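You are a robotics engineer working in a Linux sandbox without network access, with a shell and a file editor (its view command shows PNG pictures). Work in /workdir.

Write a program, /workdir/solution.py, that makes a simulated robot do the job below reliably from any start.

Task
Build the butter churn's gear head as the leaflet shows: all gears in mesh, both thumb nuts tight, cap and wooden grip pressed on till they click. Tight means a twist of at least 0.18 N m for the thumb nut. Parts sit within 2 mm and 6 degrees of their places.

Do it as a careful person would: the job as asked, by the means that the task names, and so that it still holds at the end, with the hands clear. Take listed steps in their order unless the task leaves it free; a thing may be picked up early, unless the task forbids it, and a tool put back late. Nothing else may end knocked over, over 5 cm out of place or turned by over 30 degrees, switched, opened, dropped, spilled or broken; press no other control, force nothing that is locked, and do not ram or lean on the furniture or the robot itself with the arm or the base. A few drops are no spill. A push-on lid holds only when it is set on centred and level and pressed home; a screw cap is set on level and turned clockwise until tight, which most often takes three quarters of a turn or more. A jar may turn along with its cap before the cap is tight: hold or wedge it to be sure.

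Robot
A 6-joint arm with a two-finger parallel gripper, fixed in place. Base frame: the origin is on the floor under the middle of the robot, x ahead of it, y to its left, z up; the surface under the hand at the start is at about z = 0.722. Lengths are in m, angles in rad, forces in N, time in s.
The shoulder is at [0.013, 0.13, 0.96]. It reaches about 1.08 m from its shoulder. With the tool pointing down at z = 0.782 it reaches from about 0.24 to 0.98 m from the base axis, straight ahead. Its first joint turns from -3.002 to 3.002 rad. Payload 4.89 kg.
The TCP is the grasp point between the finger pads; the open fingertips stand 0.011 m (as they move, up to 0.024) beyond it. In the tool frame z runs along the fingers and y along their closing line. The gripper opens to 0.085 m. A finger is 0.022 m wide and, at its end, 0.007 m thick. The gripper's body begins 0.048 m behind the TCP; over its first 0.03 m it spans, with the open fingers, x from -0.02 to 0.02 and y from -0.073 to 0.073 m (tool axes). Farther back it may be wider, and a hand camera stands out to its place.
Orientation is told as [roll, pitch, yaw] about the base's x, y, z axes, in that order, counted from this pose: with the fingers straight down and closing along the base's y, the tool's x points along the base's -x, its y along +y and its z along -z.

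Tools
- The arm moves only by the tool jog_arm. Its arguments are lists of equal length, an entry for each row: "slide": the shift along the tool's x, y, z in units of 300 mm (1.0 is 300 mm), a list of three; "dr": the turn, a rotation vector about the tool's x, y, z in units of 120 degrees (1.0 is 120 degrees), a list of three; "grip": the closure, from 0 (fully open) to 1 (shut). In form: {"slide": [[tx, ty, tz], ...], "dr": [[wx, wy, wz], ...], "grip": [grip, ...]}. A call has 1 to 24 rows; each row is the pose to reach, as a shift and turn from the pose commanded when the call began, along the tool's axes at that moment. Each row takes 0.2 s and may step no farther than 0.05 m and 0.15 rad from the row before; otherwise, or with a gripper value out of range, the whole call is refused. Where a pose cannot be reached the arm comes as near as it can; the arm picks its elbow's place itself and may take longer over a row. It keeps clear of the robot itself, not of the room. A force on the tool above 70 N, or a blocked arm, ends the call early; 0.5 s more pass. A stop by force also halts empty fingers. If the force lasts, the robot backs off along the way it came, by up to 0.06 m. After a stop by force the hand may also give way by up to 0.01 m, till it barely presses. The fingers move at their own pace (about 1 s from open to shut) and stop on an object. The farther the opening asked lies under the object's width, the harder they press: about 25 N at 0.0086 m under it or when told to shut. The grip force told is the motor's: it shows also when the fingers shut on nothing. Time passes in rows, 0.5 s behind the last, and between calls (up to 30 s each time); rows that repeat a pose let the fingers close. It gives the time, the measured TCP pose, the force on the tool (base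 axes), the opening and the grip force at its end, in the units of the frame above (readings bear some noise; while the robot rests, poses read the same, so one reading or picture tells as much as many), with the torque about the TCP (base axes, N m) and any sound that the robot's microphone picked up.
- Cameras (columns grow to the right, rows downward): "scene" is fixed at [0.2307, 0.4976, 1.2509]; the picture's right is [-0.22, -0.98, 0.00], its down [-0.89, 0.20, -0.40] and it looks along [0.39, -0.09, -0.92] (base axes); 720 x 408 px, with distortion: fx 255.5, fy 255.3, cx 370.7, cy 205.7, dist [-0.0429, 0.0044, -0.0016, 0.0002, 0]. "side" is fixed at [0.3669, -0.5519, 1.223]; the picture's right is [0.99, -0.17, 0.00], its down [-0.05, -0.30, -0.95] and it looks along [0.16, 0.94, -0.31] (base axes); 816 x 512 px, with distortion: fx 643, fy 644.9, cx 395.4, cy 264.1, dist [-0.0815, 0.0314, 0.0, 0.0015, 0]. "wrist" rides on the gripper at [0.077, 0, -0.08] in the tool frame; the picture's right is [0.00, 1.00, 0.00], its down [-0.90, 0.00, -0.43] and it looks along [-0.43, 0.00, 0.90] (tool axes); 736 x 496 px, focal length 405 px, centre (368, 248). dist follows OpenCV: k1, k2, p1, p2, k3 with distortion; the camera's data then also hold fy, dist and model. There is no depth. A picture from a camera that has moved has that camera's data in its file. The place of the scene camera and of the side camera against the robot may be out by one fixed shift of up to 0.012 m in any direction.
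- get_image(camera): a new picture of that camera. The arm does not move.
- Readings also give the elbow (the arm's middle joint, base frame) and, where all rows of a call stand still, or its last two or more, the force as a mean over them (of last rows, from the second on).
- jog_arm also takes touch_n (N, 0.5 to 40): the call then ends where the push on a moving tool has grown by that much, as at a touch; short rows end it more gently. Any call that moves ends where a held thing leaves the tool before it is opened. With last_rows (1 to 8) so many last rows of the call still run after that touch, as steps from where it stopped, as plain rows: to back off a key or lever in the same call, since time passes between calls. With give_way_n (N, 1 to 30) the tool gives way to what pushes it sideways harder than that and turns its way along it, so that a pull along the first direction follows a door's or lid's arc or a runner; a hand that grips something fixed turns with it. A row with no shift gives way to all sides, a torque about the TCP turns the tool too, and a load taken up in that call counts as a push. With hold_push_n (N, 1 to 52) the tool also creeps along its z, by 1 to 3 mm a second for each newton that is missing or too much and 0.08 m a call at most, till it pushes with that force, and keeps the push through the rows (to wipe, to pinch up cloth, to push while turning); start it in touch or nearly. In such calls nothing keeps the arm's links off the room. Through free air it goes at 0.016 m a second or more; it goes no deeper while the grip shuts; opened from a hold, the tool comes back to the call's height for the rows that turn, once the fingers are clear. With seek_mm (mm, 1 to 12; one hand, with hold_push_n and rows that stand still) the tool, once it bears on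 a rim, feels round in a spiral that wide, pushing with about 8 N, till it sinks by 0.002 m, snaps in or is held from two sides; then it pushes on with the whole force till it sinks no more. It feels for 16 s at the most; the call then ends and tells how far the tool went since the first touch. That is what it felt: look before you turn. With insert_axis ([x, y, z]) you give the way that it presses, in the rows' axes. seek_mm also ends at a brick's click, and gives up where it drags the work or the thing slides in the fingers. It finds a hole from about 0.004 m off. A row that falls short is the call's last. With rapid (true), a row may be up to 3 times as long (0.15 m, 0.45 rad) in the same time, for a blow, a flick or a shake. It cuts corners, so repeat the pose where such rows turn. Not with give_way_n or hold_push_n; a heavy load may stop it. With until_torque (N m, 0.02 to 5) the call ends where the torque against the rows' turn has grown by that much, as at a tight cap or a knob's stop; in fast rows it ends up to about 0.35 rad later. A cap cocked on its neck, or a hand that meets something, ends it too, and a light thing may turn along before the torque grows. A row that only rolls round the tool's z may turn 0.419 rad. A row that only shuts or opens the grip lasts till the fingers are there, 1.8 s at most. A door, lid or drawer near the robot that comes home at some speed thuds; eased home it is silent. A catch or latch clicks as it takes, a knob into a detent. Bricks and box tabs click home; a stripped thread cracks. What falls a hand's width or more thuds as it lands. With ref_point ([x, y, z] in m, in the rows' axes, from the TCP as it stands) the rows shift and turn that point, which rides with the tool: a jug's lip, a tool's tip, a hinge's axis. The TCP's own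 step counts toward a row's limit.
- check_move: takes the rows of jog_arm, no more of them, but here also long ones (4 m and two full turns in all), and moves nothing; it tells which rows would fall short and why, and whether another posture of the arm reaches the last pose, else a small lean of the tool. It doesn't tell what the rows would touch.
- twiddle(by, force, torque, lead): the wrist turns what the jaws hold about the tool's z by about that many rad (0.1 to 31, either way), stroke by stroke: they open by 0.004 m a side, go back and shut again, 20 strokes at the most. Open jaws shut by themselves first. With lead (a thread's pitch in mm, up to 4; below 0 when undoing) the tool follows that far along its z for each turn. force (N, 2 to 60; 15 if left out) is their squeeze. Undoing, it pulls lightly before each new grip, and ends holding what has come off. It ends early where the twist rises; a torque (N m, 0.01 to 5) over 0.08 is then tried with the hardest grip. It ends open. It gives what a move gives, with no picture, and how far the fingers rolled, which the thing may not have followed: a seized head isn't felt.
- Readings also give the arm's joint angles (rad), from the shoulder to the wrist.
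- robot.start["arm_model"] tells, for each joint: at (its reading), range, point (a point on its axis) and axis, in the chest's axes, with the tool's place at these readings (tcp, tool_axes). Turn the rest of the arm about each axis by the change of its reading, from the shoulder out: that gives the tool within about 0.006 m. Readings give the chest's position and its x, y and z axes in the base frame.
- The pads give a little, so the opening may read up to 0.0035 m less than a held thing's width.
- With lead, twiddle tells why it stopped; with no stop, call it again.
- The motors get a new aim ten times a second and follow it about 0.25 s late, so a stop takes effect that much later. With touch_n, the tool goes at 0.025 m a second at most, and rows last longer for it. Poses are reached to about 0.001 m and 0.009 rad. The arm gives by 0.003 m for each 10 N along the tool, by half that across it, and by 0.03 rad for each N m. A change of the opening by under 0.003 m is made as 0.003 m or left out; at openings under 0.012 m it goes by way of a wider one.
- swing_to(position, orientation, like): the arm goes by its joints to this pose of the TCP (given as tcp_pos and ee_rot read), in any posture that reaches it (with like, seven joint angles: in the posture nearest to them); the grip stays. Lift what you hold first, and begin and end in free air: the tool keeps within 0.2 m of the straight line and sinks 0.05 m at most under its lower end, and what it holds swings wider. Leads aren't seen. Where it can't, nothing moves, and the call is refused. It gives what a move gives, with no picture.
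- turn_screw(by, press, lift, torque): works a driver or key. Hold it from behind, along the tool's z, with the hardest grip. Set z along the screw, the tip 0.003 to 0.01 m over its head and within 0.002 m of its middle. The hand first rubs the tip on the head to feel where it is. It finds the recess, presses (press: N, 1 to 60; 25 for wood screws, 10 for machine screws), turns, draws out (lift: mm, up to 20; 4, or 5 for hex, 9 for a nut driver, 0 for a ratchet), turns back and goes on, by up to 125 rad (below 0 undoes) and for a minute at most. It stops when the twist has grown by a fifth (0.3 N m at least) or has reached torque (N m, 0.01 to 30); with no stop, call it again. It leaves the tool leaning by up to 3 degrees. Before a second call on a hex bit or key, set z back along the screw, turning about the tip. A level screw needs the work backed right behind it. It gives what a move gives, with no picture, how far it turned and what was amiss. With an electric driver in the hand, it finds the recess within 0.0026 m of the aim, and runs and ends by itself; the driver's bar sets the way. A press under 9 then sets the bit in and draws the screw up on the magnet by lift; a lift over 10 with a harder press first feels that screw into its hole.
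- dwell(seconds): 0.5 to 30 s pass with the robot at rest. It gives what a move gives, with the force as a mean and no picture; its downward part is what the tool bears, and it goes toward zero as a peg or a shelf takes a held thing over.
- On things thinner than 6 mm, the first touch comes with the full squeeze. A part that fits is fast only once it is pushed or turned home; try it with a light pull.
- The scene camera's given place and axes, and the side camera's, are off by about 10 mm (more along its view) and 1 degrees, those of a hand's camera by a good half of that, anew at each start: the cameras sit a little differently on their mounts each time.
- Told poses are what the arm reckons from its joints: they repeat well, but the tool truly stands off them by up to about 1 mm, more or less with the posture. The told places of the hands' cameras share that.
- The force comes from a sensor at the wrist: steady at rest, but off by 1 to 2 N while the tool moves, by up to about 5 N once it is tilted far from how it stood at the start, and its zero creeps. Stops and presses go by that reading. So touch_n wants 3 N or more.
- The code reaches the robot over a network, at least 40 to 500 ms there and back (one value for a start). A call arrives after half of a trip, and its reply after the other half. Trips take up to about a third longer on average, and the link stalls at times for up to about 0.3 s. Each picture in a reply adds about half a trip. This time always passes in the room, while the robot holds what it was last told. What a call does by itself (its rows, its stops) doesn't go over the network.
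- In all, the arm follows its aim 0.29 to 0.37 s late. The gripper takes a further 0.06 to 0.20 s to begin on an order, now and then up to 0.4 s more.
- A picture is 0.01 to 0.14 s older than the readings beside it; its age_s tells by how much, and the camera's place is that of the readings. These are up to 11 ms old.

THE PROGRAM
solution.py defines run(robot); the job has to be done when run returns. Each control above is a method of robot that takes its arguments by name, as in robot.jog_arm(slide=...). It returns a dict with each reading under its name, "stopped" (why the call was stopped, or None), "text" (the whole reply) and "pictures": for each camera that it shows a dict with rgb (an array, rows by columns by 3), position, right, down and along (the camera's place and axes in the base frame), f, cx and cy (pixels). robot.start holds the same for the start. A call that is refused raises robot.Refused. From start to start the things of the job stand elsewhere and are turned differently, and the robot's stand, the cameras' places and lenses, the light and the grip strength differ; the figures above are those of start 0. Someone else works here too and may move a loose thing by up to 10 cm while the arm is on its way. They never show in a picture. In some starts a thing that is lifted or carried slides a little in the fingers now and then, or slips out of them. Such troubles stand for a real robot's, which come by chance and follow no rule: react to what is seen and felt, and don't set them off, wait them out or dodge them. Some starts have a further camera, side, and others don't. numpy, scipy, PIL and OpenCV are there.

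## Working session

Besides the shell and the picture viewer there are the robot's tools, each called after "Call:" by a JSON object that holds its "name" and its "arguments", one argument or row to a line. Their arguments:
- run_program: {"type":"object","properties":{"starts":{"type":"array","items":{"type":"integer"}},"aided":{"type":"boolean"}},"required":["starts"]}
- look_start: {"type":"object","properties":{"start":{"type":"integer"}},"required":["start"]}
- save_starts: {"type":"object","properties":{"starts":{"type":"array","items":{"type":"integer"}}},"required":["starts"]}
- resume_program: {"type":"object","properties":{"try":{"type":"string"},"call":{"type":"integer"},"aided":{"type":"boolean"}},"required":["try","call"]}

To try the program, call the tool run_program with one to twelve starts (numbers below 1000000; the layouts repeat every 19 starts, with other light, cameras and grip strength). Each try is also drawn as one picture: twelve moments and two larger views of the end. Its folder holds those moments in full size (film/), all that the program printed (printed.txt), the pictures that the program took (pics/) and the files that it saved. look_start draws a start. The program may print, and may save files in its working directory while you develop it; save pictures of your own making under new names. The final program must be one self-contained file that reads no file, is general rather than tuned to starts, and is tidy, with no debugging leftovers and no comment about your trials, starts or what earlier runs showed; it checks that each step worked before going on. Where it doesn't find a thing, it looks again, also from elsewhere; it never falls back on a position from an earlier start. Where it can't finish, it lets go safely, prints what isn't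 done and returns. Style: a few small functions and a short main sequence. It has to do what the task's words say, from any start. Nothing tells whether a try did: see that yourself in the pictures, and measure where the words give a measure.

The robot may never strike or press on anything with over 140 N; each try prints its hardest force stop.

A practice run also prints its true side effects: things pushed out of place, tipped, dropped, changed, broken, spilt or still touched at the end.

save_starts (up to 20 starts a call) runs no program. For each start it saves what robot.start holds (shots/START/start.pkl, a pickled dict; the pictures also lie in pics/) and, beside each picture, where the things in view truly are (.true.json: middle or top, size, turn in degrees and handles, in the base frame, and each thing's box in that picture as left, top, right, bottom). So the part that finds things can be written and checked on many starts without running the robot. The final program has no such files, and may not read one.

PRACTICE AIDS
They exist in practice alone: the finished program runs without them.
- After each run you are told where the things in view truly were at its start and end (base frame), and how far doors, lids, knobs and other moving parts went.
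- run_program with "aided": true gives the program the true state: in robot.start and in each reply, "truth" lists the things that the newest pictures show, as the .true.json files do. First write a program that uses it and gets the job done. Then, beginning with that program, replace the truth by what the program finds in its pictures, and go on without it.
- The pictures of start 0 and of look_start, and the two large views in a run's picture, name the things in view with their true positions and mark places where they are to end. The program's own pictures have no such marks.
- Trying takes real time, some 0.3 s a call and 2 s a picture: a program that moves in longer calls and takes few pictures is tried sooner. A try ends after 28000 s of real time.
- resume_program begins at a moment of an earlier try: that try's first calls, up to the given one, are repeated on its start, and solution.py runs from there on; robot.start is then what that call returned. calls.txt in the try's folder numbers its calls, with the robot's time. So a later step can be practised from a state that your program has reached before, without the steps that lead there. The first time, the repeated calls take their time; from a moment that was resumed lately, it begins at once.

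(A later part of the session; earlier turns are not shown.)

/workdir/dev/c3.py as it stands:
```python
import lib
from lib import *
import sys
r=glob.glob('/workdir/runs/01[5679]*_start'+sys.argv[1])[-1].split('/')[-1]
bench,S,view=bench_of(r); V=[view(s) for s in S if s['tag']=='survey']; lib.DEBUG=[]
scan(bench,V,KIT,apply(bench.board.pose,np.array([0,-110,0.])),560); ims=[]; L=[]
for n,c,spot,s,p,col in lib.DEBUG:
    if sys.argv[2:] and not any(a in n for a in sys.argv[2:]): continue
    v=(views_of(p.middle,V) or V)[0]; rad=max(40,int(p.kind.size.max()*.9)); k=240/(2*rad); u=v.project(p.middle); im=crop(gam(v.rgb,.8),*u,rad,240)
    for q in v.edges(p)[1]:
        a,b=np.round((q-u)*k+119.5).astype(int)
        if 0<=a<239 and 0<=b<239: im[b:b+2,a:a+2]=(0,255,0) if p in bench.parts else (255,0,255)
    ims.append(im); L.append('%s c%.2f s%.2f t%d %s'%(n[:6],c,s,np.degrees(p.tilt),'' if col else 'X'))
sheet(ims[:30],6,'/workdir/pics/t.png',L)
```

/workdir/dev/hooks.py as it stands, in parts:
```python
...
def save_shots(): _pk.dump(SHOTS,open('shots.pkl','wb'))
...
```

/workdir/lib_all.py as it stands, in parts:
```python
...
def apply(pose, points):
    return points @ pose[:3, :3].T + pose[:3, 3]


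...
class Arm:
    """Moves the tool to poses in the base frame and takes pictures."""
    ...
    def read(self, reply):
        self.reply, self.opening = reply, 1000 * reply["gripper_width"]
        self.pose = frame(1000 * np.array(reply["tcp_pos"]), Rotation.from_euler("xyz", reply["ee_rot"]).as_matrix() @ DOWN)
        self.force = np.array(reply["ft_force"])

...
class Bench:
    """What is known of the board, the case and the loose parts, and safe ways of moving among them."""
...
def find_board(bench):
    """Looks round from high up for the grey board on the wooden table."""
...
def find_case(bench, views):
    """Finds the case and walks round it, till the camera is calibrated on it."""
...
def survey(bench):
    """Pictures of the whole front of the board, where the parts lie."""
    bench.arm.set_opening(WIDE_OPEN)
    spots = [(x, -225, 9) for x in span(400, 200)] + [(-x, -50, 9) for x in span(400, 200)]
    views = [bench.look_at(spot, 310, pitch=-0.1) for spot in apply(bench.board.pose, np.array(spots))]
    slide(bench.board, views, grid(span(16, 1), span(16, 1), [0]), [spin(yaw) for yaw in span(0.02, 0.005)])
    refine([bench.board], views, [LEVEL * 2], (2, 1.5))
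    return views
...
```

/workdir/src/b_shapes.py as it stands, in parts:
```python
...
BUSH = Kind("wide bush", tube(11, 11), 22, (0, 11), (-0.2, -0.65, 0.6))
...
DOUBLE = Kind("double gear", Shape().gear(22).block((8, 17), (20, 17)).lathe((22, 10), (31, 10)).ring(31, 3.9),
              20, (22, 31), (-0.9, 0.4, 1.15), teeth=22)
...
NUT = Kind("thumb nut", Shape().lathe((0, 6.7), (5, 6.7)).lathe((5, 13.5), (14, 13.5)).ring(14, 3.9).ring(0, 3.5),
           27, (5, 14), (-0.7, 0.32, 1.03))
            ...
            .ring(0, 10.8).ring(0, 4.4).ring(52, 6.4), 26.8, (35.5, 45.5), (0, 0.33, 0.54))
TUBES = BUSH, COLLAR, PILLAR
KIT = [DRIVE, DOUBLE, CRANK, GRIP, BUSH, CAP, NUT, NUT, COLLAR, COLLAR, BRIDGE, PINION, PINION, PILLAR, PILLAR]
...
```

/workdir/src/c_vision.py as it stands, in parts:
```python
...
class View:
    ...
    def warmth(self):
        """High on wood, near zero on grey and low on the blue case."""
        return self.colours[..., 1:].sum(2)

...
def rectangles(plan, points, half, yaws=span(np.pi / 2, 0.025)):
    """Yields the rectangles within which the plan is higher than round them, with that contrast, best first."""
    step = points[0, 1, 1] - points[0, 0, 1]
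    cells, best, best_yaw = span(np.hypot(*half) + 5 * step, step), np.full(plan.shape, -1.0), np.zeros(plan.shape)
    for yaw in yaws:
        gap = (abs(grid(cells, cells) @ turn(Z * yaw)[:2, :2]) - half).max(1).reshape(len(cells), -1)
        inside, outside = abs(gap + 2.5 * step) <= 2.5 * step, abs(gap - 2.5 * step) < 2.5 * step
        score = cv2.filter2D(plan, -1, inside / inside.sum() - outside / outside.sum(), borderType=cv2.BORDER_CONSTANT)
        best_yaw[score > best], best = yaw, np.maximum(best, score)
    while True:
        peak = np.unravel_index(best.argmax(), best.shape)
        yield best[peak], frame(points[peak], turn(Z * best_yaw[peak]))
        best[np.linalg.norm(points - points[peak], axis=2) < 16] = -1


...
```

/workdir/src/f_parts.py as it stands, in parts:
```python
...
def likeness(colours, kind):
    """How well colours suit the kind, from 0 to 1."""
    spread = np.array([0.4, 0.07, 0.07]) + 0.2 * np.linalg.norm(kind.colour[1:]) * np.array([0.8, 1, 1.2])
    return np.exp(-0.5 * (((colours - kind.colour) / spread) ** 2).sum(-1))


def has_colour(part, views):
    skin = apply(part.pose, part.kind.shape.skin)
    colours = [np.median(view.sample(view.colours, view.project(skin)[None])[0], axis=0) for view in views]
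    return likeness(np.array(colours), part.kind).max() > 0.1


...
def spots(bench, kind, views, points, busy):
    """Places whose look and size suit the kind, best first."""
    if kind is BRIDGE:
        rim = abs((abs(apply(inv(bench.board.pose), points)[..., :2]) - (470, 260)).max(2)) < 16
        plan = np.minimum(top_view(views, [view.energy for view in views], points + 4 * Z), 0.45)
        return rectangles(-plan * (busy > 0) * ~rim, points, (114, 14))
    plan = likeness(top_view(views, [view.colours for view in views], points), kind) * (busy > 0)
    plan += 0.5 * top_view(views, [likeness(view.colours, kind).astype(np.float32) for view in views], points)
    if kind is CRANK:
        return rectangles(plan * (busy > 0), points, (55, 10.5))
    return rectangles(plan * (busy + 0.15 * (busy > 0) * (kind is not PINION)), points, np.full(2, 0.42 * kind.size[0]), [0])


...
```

View /workdir/pics/t.png

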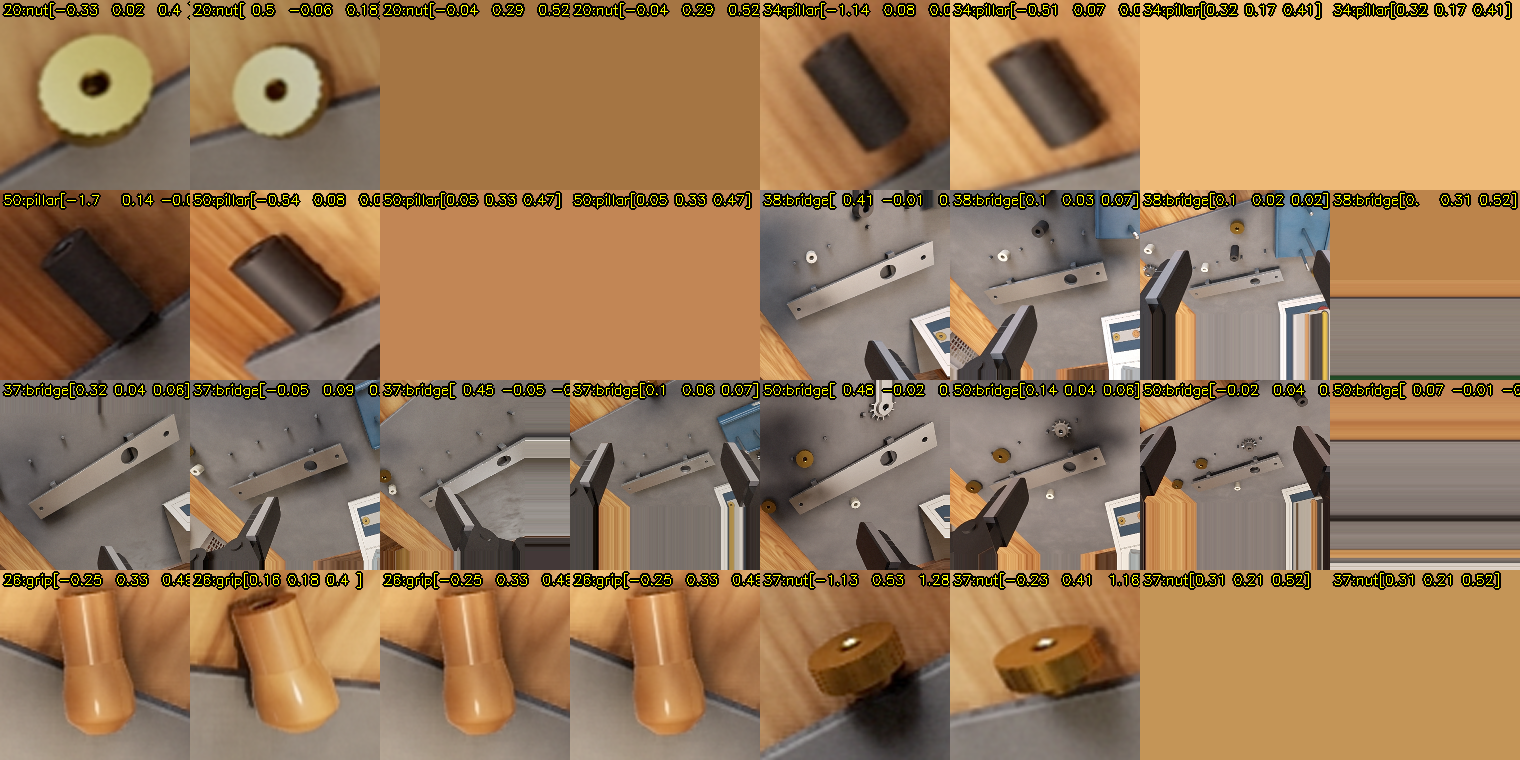

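```bash
cd /workdir && python - <<'E'
p='src/f_parts.py'; s=open(p).read()
s=s.replace('''    spread = np.array([0.4, 0.07, 0.07]) + 0.2 * np.linalg.norm(kind.colour[1:]) * np.array([0.8, 1, 1.2])
    return np.exp(-0.5 * (((colours - kind.colour) / spread) ** 2).sum(-1))''','''    spread = np.array([0.4, 0.07, 0.07]) + 0.2 * np.linalg.norm(kind.colour[1:]) * np.array([0.8, 1, 1.2])
    misfit = (((colours - kind.colour) / spread) ** 2).sum(-1)
    if kind in (NUT, DOUBLE):
        misfit = np.minimum(misfit, (((colours - GLINT_OF_BRASS) / (0.5, 0.07, 0.15)) ** 2).sum(-1) + 0.5)
    return np.exp(-0.5 * misfit).astype(np.float32)''')
s=s.replace("likeness(view.colours, kind).astype(np.float32)","likeness(view.colours, kind)")
s=s.replace("    skin = apply(part.pose, part.kind.shape.skin)\n","    skin = 0.7 * apply(part.pose, part.kind.shape.skin) + 0.3 * part.middle\n")
open(p,'w').write(s)
p='src/b_shapes.py'; s=open(p).read()
s=s.replace("TUBES = BUSH","GLINT_OF_BRASS = (0.2, 0, 0.38)\nTUBES = BUSH")
open(p,'w').write(s)
E
./py dev/c3.py 38 bridge; cp pics/t.png pics/u.png; ./py dev/c3.py 50 bridge; python -c "
import cv2,numpy as np
cv2.imwrite('/workdir/pics/t.png',np.vstack([cv2.imread('/workdir/pics/u.png'),cv2.imread('/workdir/pics/t.png')]))"
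```

```text
(no output)
```

View /workdir/pics/t.png

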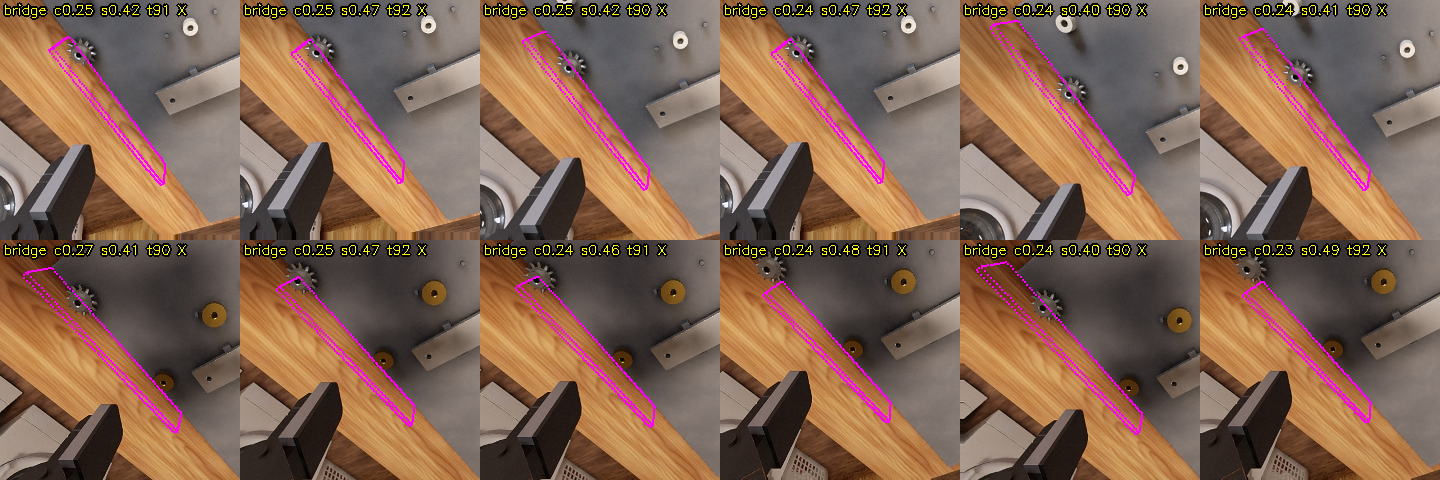

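```bash
cd /workdir && python - <<'E'
p='src/f_parts.py'; s=open(p).read()
s=s.replace("[view.energy for view in views], points + 4 * Z)","[view.energy * (view.warmth() < 0.4) for view in views], points + 4 * Z)")
open(p,'w').write(s)
p='src/c_vision.py'; s=open(p).read()
s=s.replace("axis=2) < 16] = -1","axis=2) < max(16, 0.3 * half[0])] = -1")
open(p,'w').write(s)
E
cat > dev/m5.py <<'E'
def run(robot):
    t0=_time.time()
    bench=Bench(Arm(robot))
    try:
        STATE['tag']='over'; views=find_board(bench)
        STATE['tag']='cal'; find_case(bench,views)
        STATE['tag']='survey'; views=survey(bench)
        _pk.dump((bench.board.pose,bench.case.pose,bench.arm.camera.pose),open('state.pkl','wb'))
    finally: save_shots()
E
./ev; ./build dev/hooks.py dev/m5.py
```

```text
start19 37s 15   
start20 26s 15 thumb nut e1.0 t39/45 s0.84  
start21 20s 15 pinion e2.0 t27/19 s0.42  
start22 22s 15 wooden grip e1.4 t110/105 s0.65  
start24 29s 15 thumb nut e1.2 t6/14 s0.77 FALSE [('pinion', (0.39))]
start25 32s 15   
start26 43s 15 wooden grip e5.8 t55/72 s0.56  
start27 35s 15 pillar e4.0 t0/0 s0.66 FALSE [('collar', (0.5))]
start38 18s 15   
start31 36s 15 pillar e2.1 t82/90 s0.56  
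start32 38s 15   
start33 37s 15   
start34 22s 15 pillar e4.2 t72/90 s0.73; wooden grip e2.0 t72/86 s0.75  
start35 40s 15   
start36 22s 15  FALSE [('collar', (0.47))]
start37 22s 15 pinion e2.6 t0/0 s0.47; thumb nut e2.8 t89/90 s0.59 FALSE [('collar', (0.56)), ('collar', (0.49))]
start50 22s 15 pillar e2.8 t89/90 s0.59  
```

Call:
{"name": "run_program", "arguments": {
  "starts": [23,28,29,30],
  "aided": true
}}

```text
start 23: the program ran to its end; ended at 82 s after 43 calls; force stops 0; side effects: none; picture: runs/019_start23/film.png
truly, at the start (base frame, m): gear case middle [0.64, 0.48, 0.781], turned -52.0 degrees; wide bush middle [0.507, 0.662, 0.737], turned -124.0 degrees; pinion middle [0.711, 0.177, 0.739], turned 132.0 degrees; collar middle [0.947, 0.129, 0.738], turned 84.0 degrees; pinion middle [0.9, 0.35, 0.739], turned 22.0 degrees; collar middle [0.964, 0.323, 0.738], turned 47.0 degrees; double gear middle [0.341, 0.57, 0.746], turned -68.0 degrees; drive gear middle [0.307, 0.7, 0.76], turned 180.0 degrees; pillar middle [0.748, 0.317, 0.747], turned -61.0 degrees; pillar middle [0.989, 0.241, 0.747], turned -67.0 degrees; bridge middle [0.892, 0.269, 0.746], turned -46.0 degrees; crank middle [0.467, 0.78, 0.749], turned -166.0 degrees; thumb nut middle [0.564, 0.395, 0.738], turned 148.0 degrees; thumb nut middle [0.872, 0.126, 0.738], turned 82.0 degrees; axle cap middle [0.44, 0.575, 0.739], turned 109.0 degrees; wooden grip middle [0.614, 0.69, 0.744], turned 6.0 degrees
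truly, at the end (base frame, m): gear case middle [0.64, 0.48, 0.781], turned -52.0 degrees; wide bush middle [0.507, 0.662, 0.737], turned -124.0 degrees; pinion middle [0.711, 0.177, 0.739], turned 132.0 degrees; collar middle [0.947, 0.129, 0.738], turned 84.0 degrees; pinion middle [0.9, 0.35, 0.739], turned 22.0 degrees; collar middle [0.964, 0.323, 0.738], turned 47.0 degrees; double gear middle [0.341, 0.57, 0.746], turned -68.0 degrees; drive gear middle [0.307, 0.7, 0.76], turned 180.0 degrees; pillar middle [0.748, 0.317, 0.747], turned -61.0 degrees; pillar middle [0.989, 0.241, 0.747], turned -67.0 degrees; bridge middle [0.892, 0.269, 0.746], turned -46.0 degrees; crank middle [0.467, 0.78, 0.749], turned -166.0 degrees; thumb nut middle [0.564, 0.395, 0.738], turned 148.0 degrees; thumb nut middle [0.872, 0.126, 0.738], turned 82.0 degrees; axle cap middle [0.44, 0.575, 0.739], turned 109.0 degrees; wooden grip middle [0.614, 0.69, 0.744], turned 6.0 degrees
board 0.649982213973999 [732. 516. 727.]
blue 0.801497220993042 [635.69 474.68 752.  ]
blue 0.7633082270622253 [641.69 478.68 752.  ]
ends [np.float64(0.5510675171223522), np.float64(0.21256279171036344)]
cal [0.52 0.6  0.47 0.68 0.5  0.51] [0.9] [ 3.3   1.51  6.45 -0.21 -0.33  0.29] case [640.7  480.   780.83] [-0. -0.  1.]

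start 28: the program ran to its end; ended at 70 s after 43 calls; force stops 0; side effects: none; picture: runs/019_start28/film.png
truly, at the start (base frame, m): gear case middle [0.605, 0.439, 0.781], turned -45.0 degrees; wide bush middle [0.579, 0.658, 0.737], turned -166.0 degrees; pinion middle [0.715, 0.48, 0.739], turned -102.0 degrees; collar middle [0.798, 0.439, 0.738], turned -118.0 degrees; pinion middle [0.866, 0.339, 0.739], turned -53.0 degrees; collar middle [0.89, 0.288, 0.738], turned 37.0 degrees; double gear middle [0.45, 0.352, 0.744], turned 3.0 degrees; drive gear middle [0.239, 0.559, 0.757], turned 163.0 degrees; pillar middle [0.777, 0.129, 0.747], turned 58.0 degrees; pillar middle [0.641, 0.548, 0.747], turned 141.0 degrees; bridge middle [0.838, 0.26, 0.746], turned -45.0 degrees; crank middle [0.364, 0.758, 0.749], turned -172.0 degrees; thumb nut middle [0.712, 0.132, 0.738], turned 68.0 degrees; thumb nut middle [0.595, 0.296, 0.738], turned 43.0 degrees; axle cap middle [0.551, 0.382, 0.739], turned -167.0 degrees; wooden grip middle [0.415, 0.421, 0.744], turned -131.0 degrees
truly, at the end (base frame, m): gear case middle [0.605, 0.439, 0.781], turned -45.0 degrees; wide bush middle [0.579, 0.658, 0.737], turned -166.0 degrees; pinion middle [0.715, 0.48, 0.739], turned -102.0 degrees; collar middle [0.798, 0.439, 0.738], turned -118.0 degrees; pinion middle [0.866, 0.339, 0.739], turned -53.0 degrees; collar middle [0.89, 0.288, 0.738], turned 37.0 degrees; double gear middle [0.45, 0.352, 0.744], turned 3.0 degrees; drive gear middle [0.239, 0.559, 0.757], turned 163.0 degrees; pillar middle [0.777, 0.129, 0.747], turned 58.0 degrees; pillar middle [0.641, 0.548, 0.747], turned 141.0 degrees; bridge middle [0.838, 0.26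, 0.746], turned -45.0 degrees; crank middle [0.364, 0.758, 0.749], turned -172.0 degrees; thumb nut middle [0.712, 0.132, 0.738], turned 68.0 degrees; thumb nut middle [0.595, 0.296, 0.738], turned 43.0 degrees; axle cap middle [0.551, 0.382, 0.739], turned -167.0 degrees; wooden grip middle [0.415, 0.421, 0.744], turned -131.0 degrees
board 0.6777982115745544 [690. 504. 727.]
blue 0.7841823697090149 [612.85 437.71 752.  ]
blue 0.7612117528915405 [606.85 437.71 752.  ]
ends [np.float64(0.5295952310225959), np.float64(0.2322733248307148)]
cal [0.58 0.59 0.55 0.59 0.56 0.56] [0.89] [-0.73 -2.   -5.04  0.3   0.46 -0.02] case [605.9  438.   781.68] [-0.  0.  1.]

start 29: the program ran to its end; ended at 76 s after 43 calls; force stops 0; side effects: none; picture: runs/019_start29/film.png
truly, at the start (base frame, m): gear case middle [0.566, 0.556, 0.781], turned -21.0 degrees; wide bush middle [0.169, 0.695, 0.737], turned 3.0 degrees; pinion middle [0.777, 0.252, 0.739], turned 37.0 degrees; collar middle [0.595, 0.27, 0.738], turned 163.0 degrees; pinion middle [0.481, 0.334, 0.737], turned 86.0 degrees; collar middle [0.576, 0.312, 0.738], turned -114.0 degrees; double gear middle [0.405, 0.753, 0.746], turned -101.0 degrees; drive gear middle [0.405, 0.482, 0.76], turned 123.0 degrees; pillar middle [0.822, 0.158, 0.747], turned -116.0 degrees; pillar middle [0.54, 0.243, 0.731], turned -46.0 degrees; bridge middle [0.759, 0.349, 0.746], turned -45.0 degrees; crank middle [0.105, 0.735, 0.749], turned 46.0 degrees; thumb nut middle [0.797, 0.394, 0.738], turned -99.0 degrees; thumb nut middle [0.645, 0.298, 0.738], turned -153.0 degrees; axle cap middle [0.525, 0.372, 0.739], turned 3.0 degrees; wooden grip middle [0.319, 0.838, 0.744], turned 129.0 degrees
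truly, at the end (base frame, m): gear case middle [0.566, 0.556, 0.781], turned -21.0 degrees; wide bush middle [0.169, 0.695, 0.737], turned 3.0 degrees; pinion middle [0.777, 0.252, 0.739], turned 37.0 degrees; collar middle [0.595, 0.27, 0.738], turned 163.0 degrees; pinion middle [0.481, 0.334, 0.737], turned 86.0 degrees; collar middle [0.576, 0.312, 0.738], turned -114.0 degrees; double gear middle [0.405, 0.753, 0.746], turned -101.0 degrees; drive gear middle [0.405, 0.482, 0.76], turned 123.0 degrees; pillar middle [0.822, 0.158, 0.747], turned -116.0 degrees; pillar middle [0.54, 0.243, 0.731], turned -46.0 degrees; bridge middle [0.759, 0.349, 0.746], turned -45.0 degrees; crank middle [0.105, 0.735, 0.749], turned 46.0 degrees; thumb nut middle [0.797, 0.394, 0.738], turned -99.0 degrees; thumb nut middle [0.645, 0.298, 0.738], turned -153.0 degrees; axle cap middle [0.525, 0.372, 0.739], turned 3.0 degrees; wooden grip middle [0.319, 0.838, 0.744], turned 129.0 degrees
board 0.7112262845039368 [606. 594. 727.]
blue 0.7456039190292358 [568.18 550.07 752.  ]
blue 0.6781489849090576 [566.18 554.07 752.  ]
ends [np.float64(0.5912557342078159), np.float64(0.26462481721456815)]
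cal [0.61 0.66 0.64 0.63 0.62 0.63] [0.88] [ 3.74 -1.73 -7.37 -0.1   0.63  0.07] case [565.75 555.95 781.2 ] [-0. -0.  1.]

start 30: the program ran to its end; ended at 73 s after 43 calls; force stops 0; side effects: none; picture: runs/019_start30/film.png
truly, at the start (base frame, m): gear case middle [0.453, 0.392, 0.779], turned -131.0 degrees; wide bush middle [0.692, 0.374, 0.737], turned -96.0 degrees; pinion middle [0.684, 0.442, 0.739], turned 155.0 degrees; collar middle [0.702, 0.015, 0.73], turned 144.0 degrees; pinion middle [0.577, 0.17, 0.739], turned 154.0 degrees; collar middle [0.695, 0.199, 0.738], turned -153.0 degrees; double gear middle [0.588, 0.517, 0.746], turned -128.0 degrees; drive gear middle [0.302, 0.507, 0.76], turned 68.0 degrees; pillar middle [0.563, 0.271, 0.747], turned 145.0 degrees; pillar middle [0.717, 0.148, 0.747], turned -9.0 degrees; bridge middle [0.81, 0.215, 0.746], turned -45.0 degrees; crank middle [0.335, 0.697, 0.749], turned -136.0 degrees; thumb nut middle [0.772, 0.35, 0.738], turned -12.0 degrees; thumb nut middle [0.773, -0.003, 0.738], turned -141.0 degrees; axle cap middle [0.183, 0.633, 0.739], turned 125.0 degrees; wooden grip middle [0.601, 0.369, 0.744], turned 115.0 degrees
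truly, at the end (base frame, m): gear case middle [0.453, 0.392, 0.779], turned -131.0 degrees; wide bush middle [0.692, 0.374, 0.737], turned -96.0 degrees; pinion middle [0.684, 0.442, 0.739], turned 155.0 degrees; collar middle [0.702, 0.015, 0.73], turned 144.0 degrees; pinion middle [0.577, 0.17, 0.739], turned 154.0 degrees; collar middle [0.695, 0.199, 0.738], turned -153.0 degrees; double gear middle [0.588, 0.517, 0.746], turned -128.0 degrees; drive gear middle [0.302, 0.507, 0.76], turned 68.0 degrees; pillar middle [0.563, 0.271, 0.747], turned 145.0 degrees; pillar middle [0.717, 0.148, 0.747], turned -9.0 degrees; bridge middle [0.81, 0.215, 0.746], turned -45.0 degrees; crank middle [0.335, 0.697, 0.749], turned -136.0 degrees; thumb nut middle [0.772, 0.35, 0.738], turned -12.0 degrees; thumb nut middle [0.773, -0.003, 0.738], turned -141.0 degrees; axle cap middle [0.183, 0.633, 0.739], turned 125.0 degrees; wooden grip middle [0.601, 0.369, 0.744], turned 115.0 degrees
board 0.5404444932937622 [648. 456. 727.]
blue 0.42113417387008667 [459.3  385.27 752.  ]
blue 0.736520528793335 [453.3  391.27 752.  ]
ends [np.float64(0.24246265699602906), np.float64(0.5822169077760553)]
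cal [0.62 0.68 0.58 0.71 0.63 0.54] [0.9] [  4.32   0.74 -15.88   0.04   0.2   -0.14] case [452.76 392.   779.18] [-0.01 -0.01  1.  ]
```

```bash
cd /workdir && (./py dev/c2.py 23 28 & ./py dev/c2.py 29 30; wait); head -5 tools_list.py; cat runs/014_start8/printed.txt | cut -c1-220 | tail -22
```

```text
start23 20s 15   
start29 36s 14 MISS pillar t90 []  
start28 23s 15 drive gear e2.1 t16/11 s0.39  
start30 22s 15 collar e2.6 t78/90 s0.61  
import pickle,json,glob
import numpy as np
for i in range(19):
    s=pickle.load(open(f'shots/{i}/start.pkl','rb'))
    th={}
 610.9 push 8 p [532.  512.7 855.3] F [-1.  -2.5  9.4] M [0.1  0.06 0.  ] w 22.1 g 43.0 |  {'mean force': [-0.47, -2.1, 7.48]}
    truth [('crank', [515.0, 474.0, 823.0], -115.0, 5), ('axle cap', [531.0, 512.0, 831.0], 134.0, 0)]
 613.5 push 12 p [532.2 512.6 855.3] F [-1.3 -3.  11.8] M [0.08 0.05 0.  ] w 22.1 g 43.3 |  {'mean force': [-0.81, -3.51, 11.41]}
    truth [('crank', [515.0, 474.0, 823.0], -115.0, 5), ('axle cap', [532.0, 512.0, 831.0], 134.0, 0)]
 615.9 push 16 p [532.2 512.7 855.2] F [-1.  -5.2 15.5] M [0.06 0.04 0.  ] w 22.1 g 43.6 |  {'mean force': [-0.9, -4.82, 15.11]}
    truth [('crank', [515.0, 474.0, 823.0], -115.0, 5), ('axle cap', [532.0, 512.0, 831.0], 134.0, 0)]
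 618.4 push 20 p [532.  512.3 854.6] F [-1.3 -5.6 20. ] M [0.03 0.03 0.03] w 22.1 g 43.0 |  {'mean force': [-1.58, -5.79, 19.24], 'heard': 'snap'}
    truth [('crank', [515.0, 475.0, 823.0], -115.0, 5), ('axle cap', [531.0, 511.0, 830.0], 134.0, 0)]
 620.9 push 25 p [532.  512.4 854.5] F [-2.2 -6.1 24.1] M [0.03 0.05 0.01] w 22.1 g 42.3 |  {'mean force': [-2.12, -6.18, 24.0]}
    truth [('crank', [515.0, 475.0, 823.0], -114.0, 5), ('axle cap', [531.0, 511.0, 830.0], 134.0, 0)]
 623.4 push 30 p [532.1 512.4 854.5] F [-2.8 -6.9 28.3] M [ 0.03  0.11 -0.03] w 22.1 g 42.4 |  {'mean force': [-2.99, -7.06, 29.03]}
    truth [('crank', [515.0, 475.0, 823.0], -114.0, 5), ('axle cap', [531.0, 511.0, 830.0], 134.0, 0)]
 625.9 push 40 p [532.  512.4 853.2] F [-4.8 -8.5 39.3] M [-0.02  0.23 -0.04] w 22.1 g 42.7 |  {'mean force': [-4.52, -8.29, 37.88]}
    truth [('crank', [515.0, 475.0, 823.0], -114.0, 5), ('axle cap', [531.0, 511.0, 830.0], 134.0, 0)]
    truth [('gear case', [503.0, 467.0, 781.0], -122.0, 0), ('crank', [515.0, 475.0, 823.0], -114.0, 5), ('axle cap', [531.0, 511.0, 830.0], 134.0, 0)]
```

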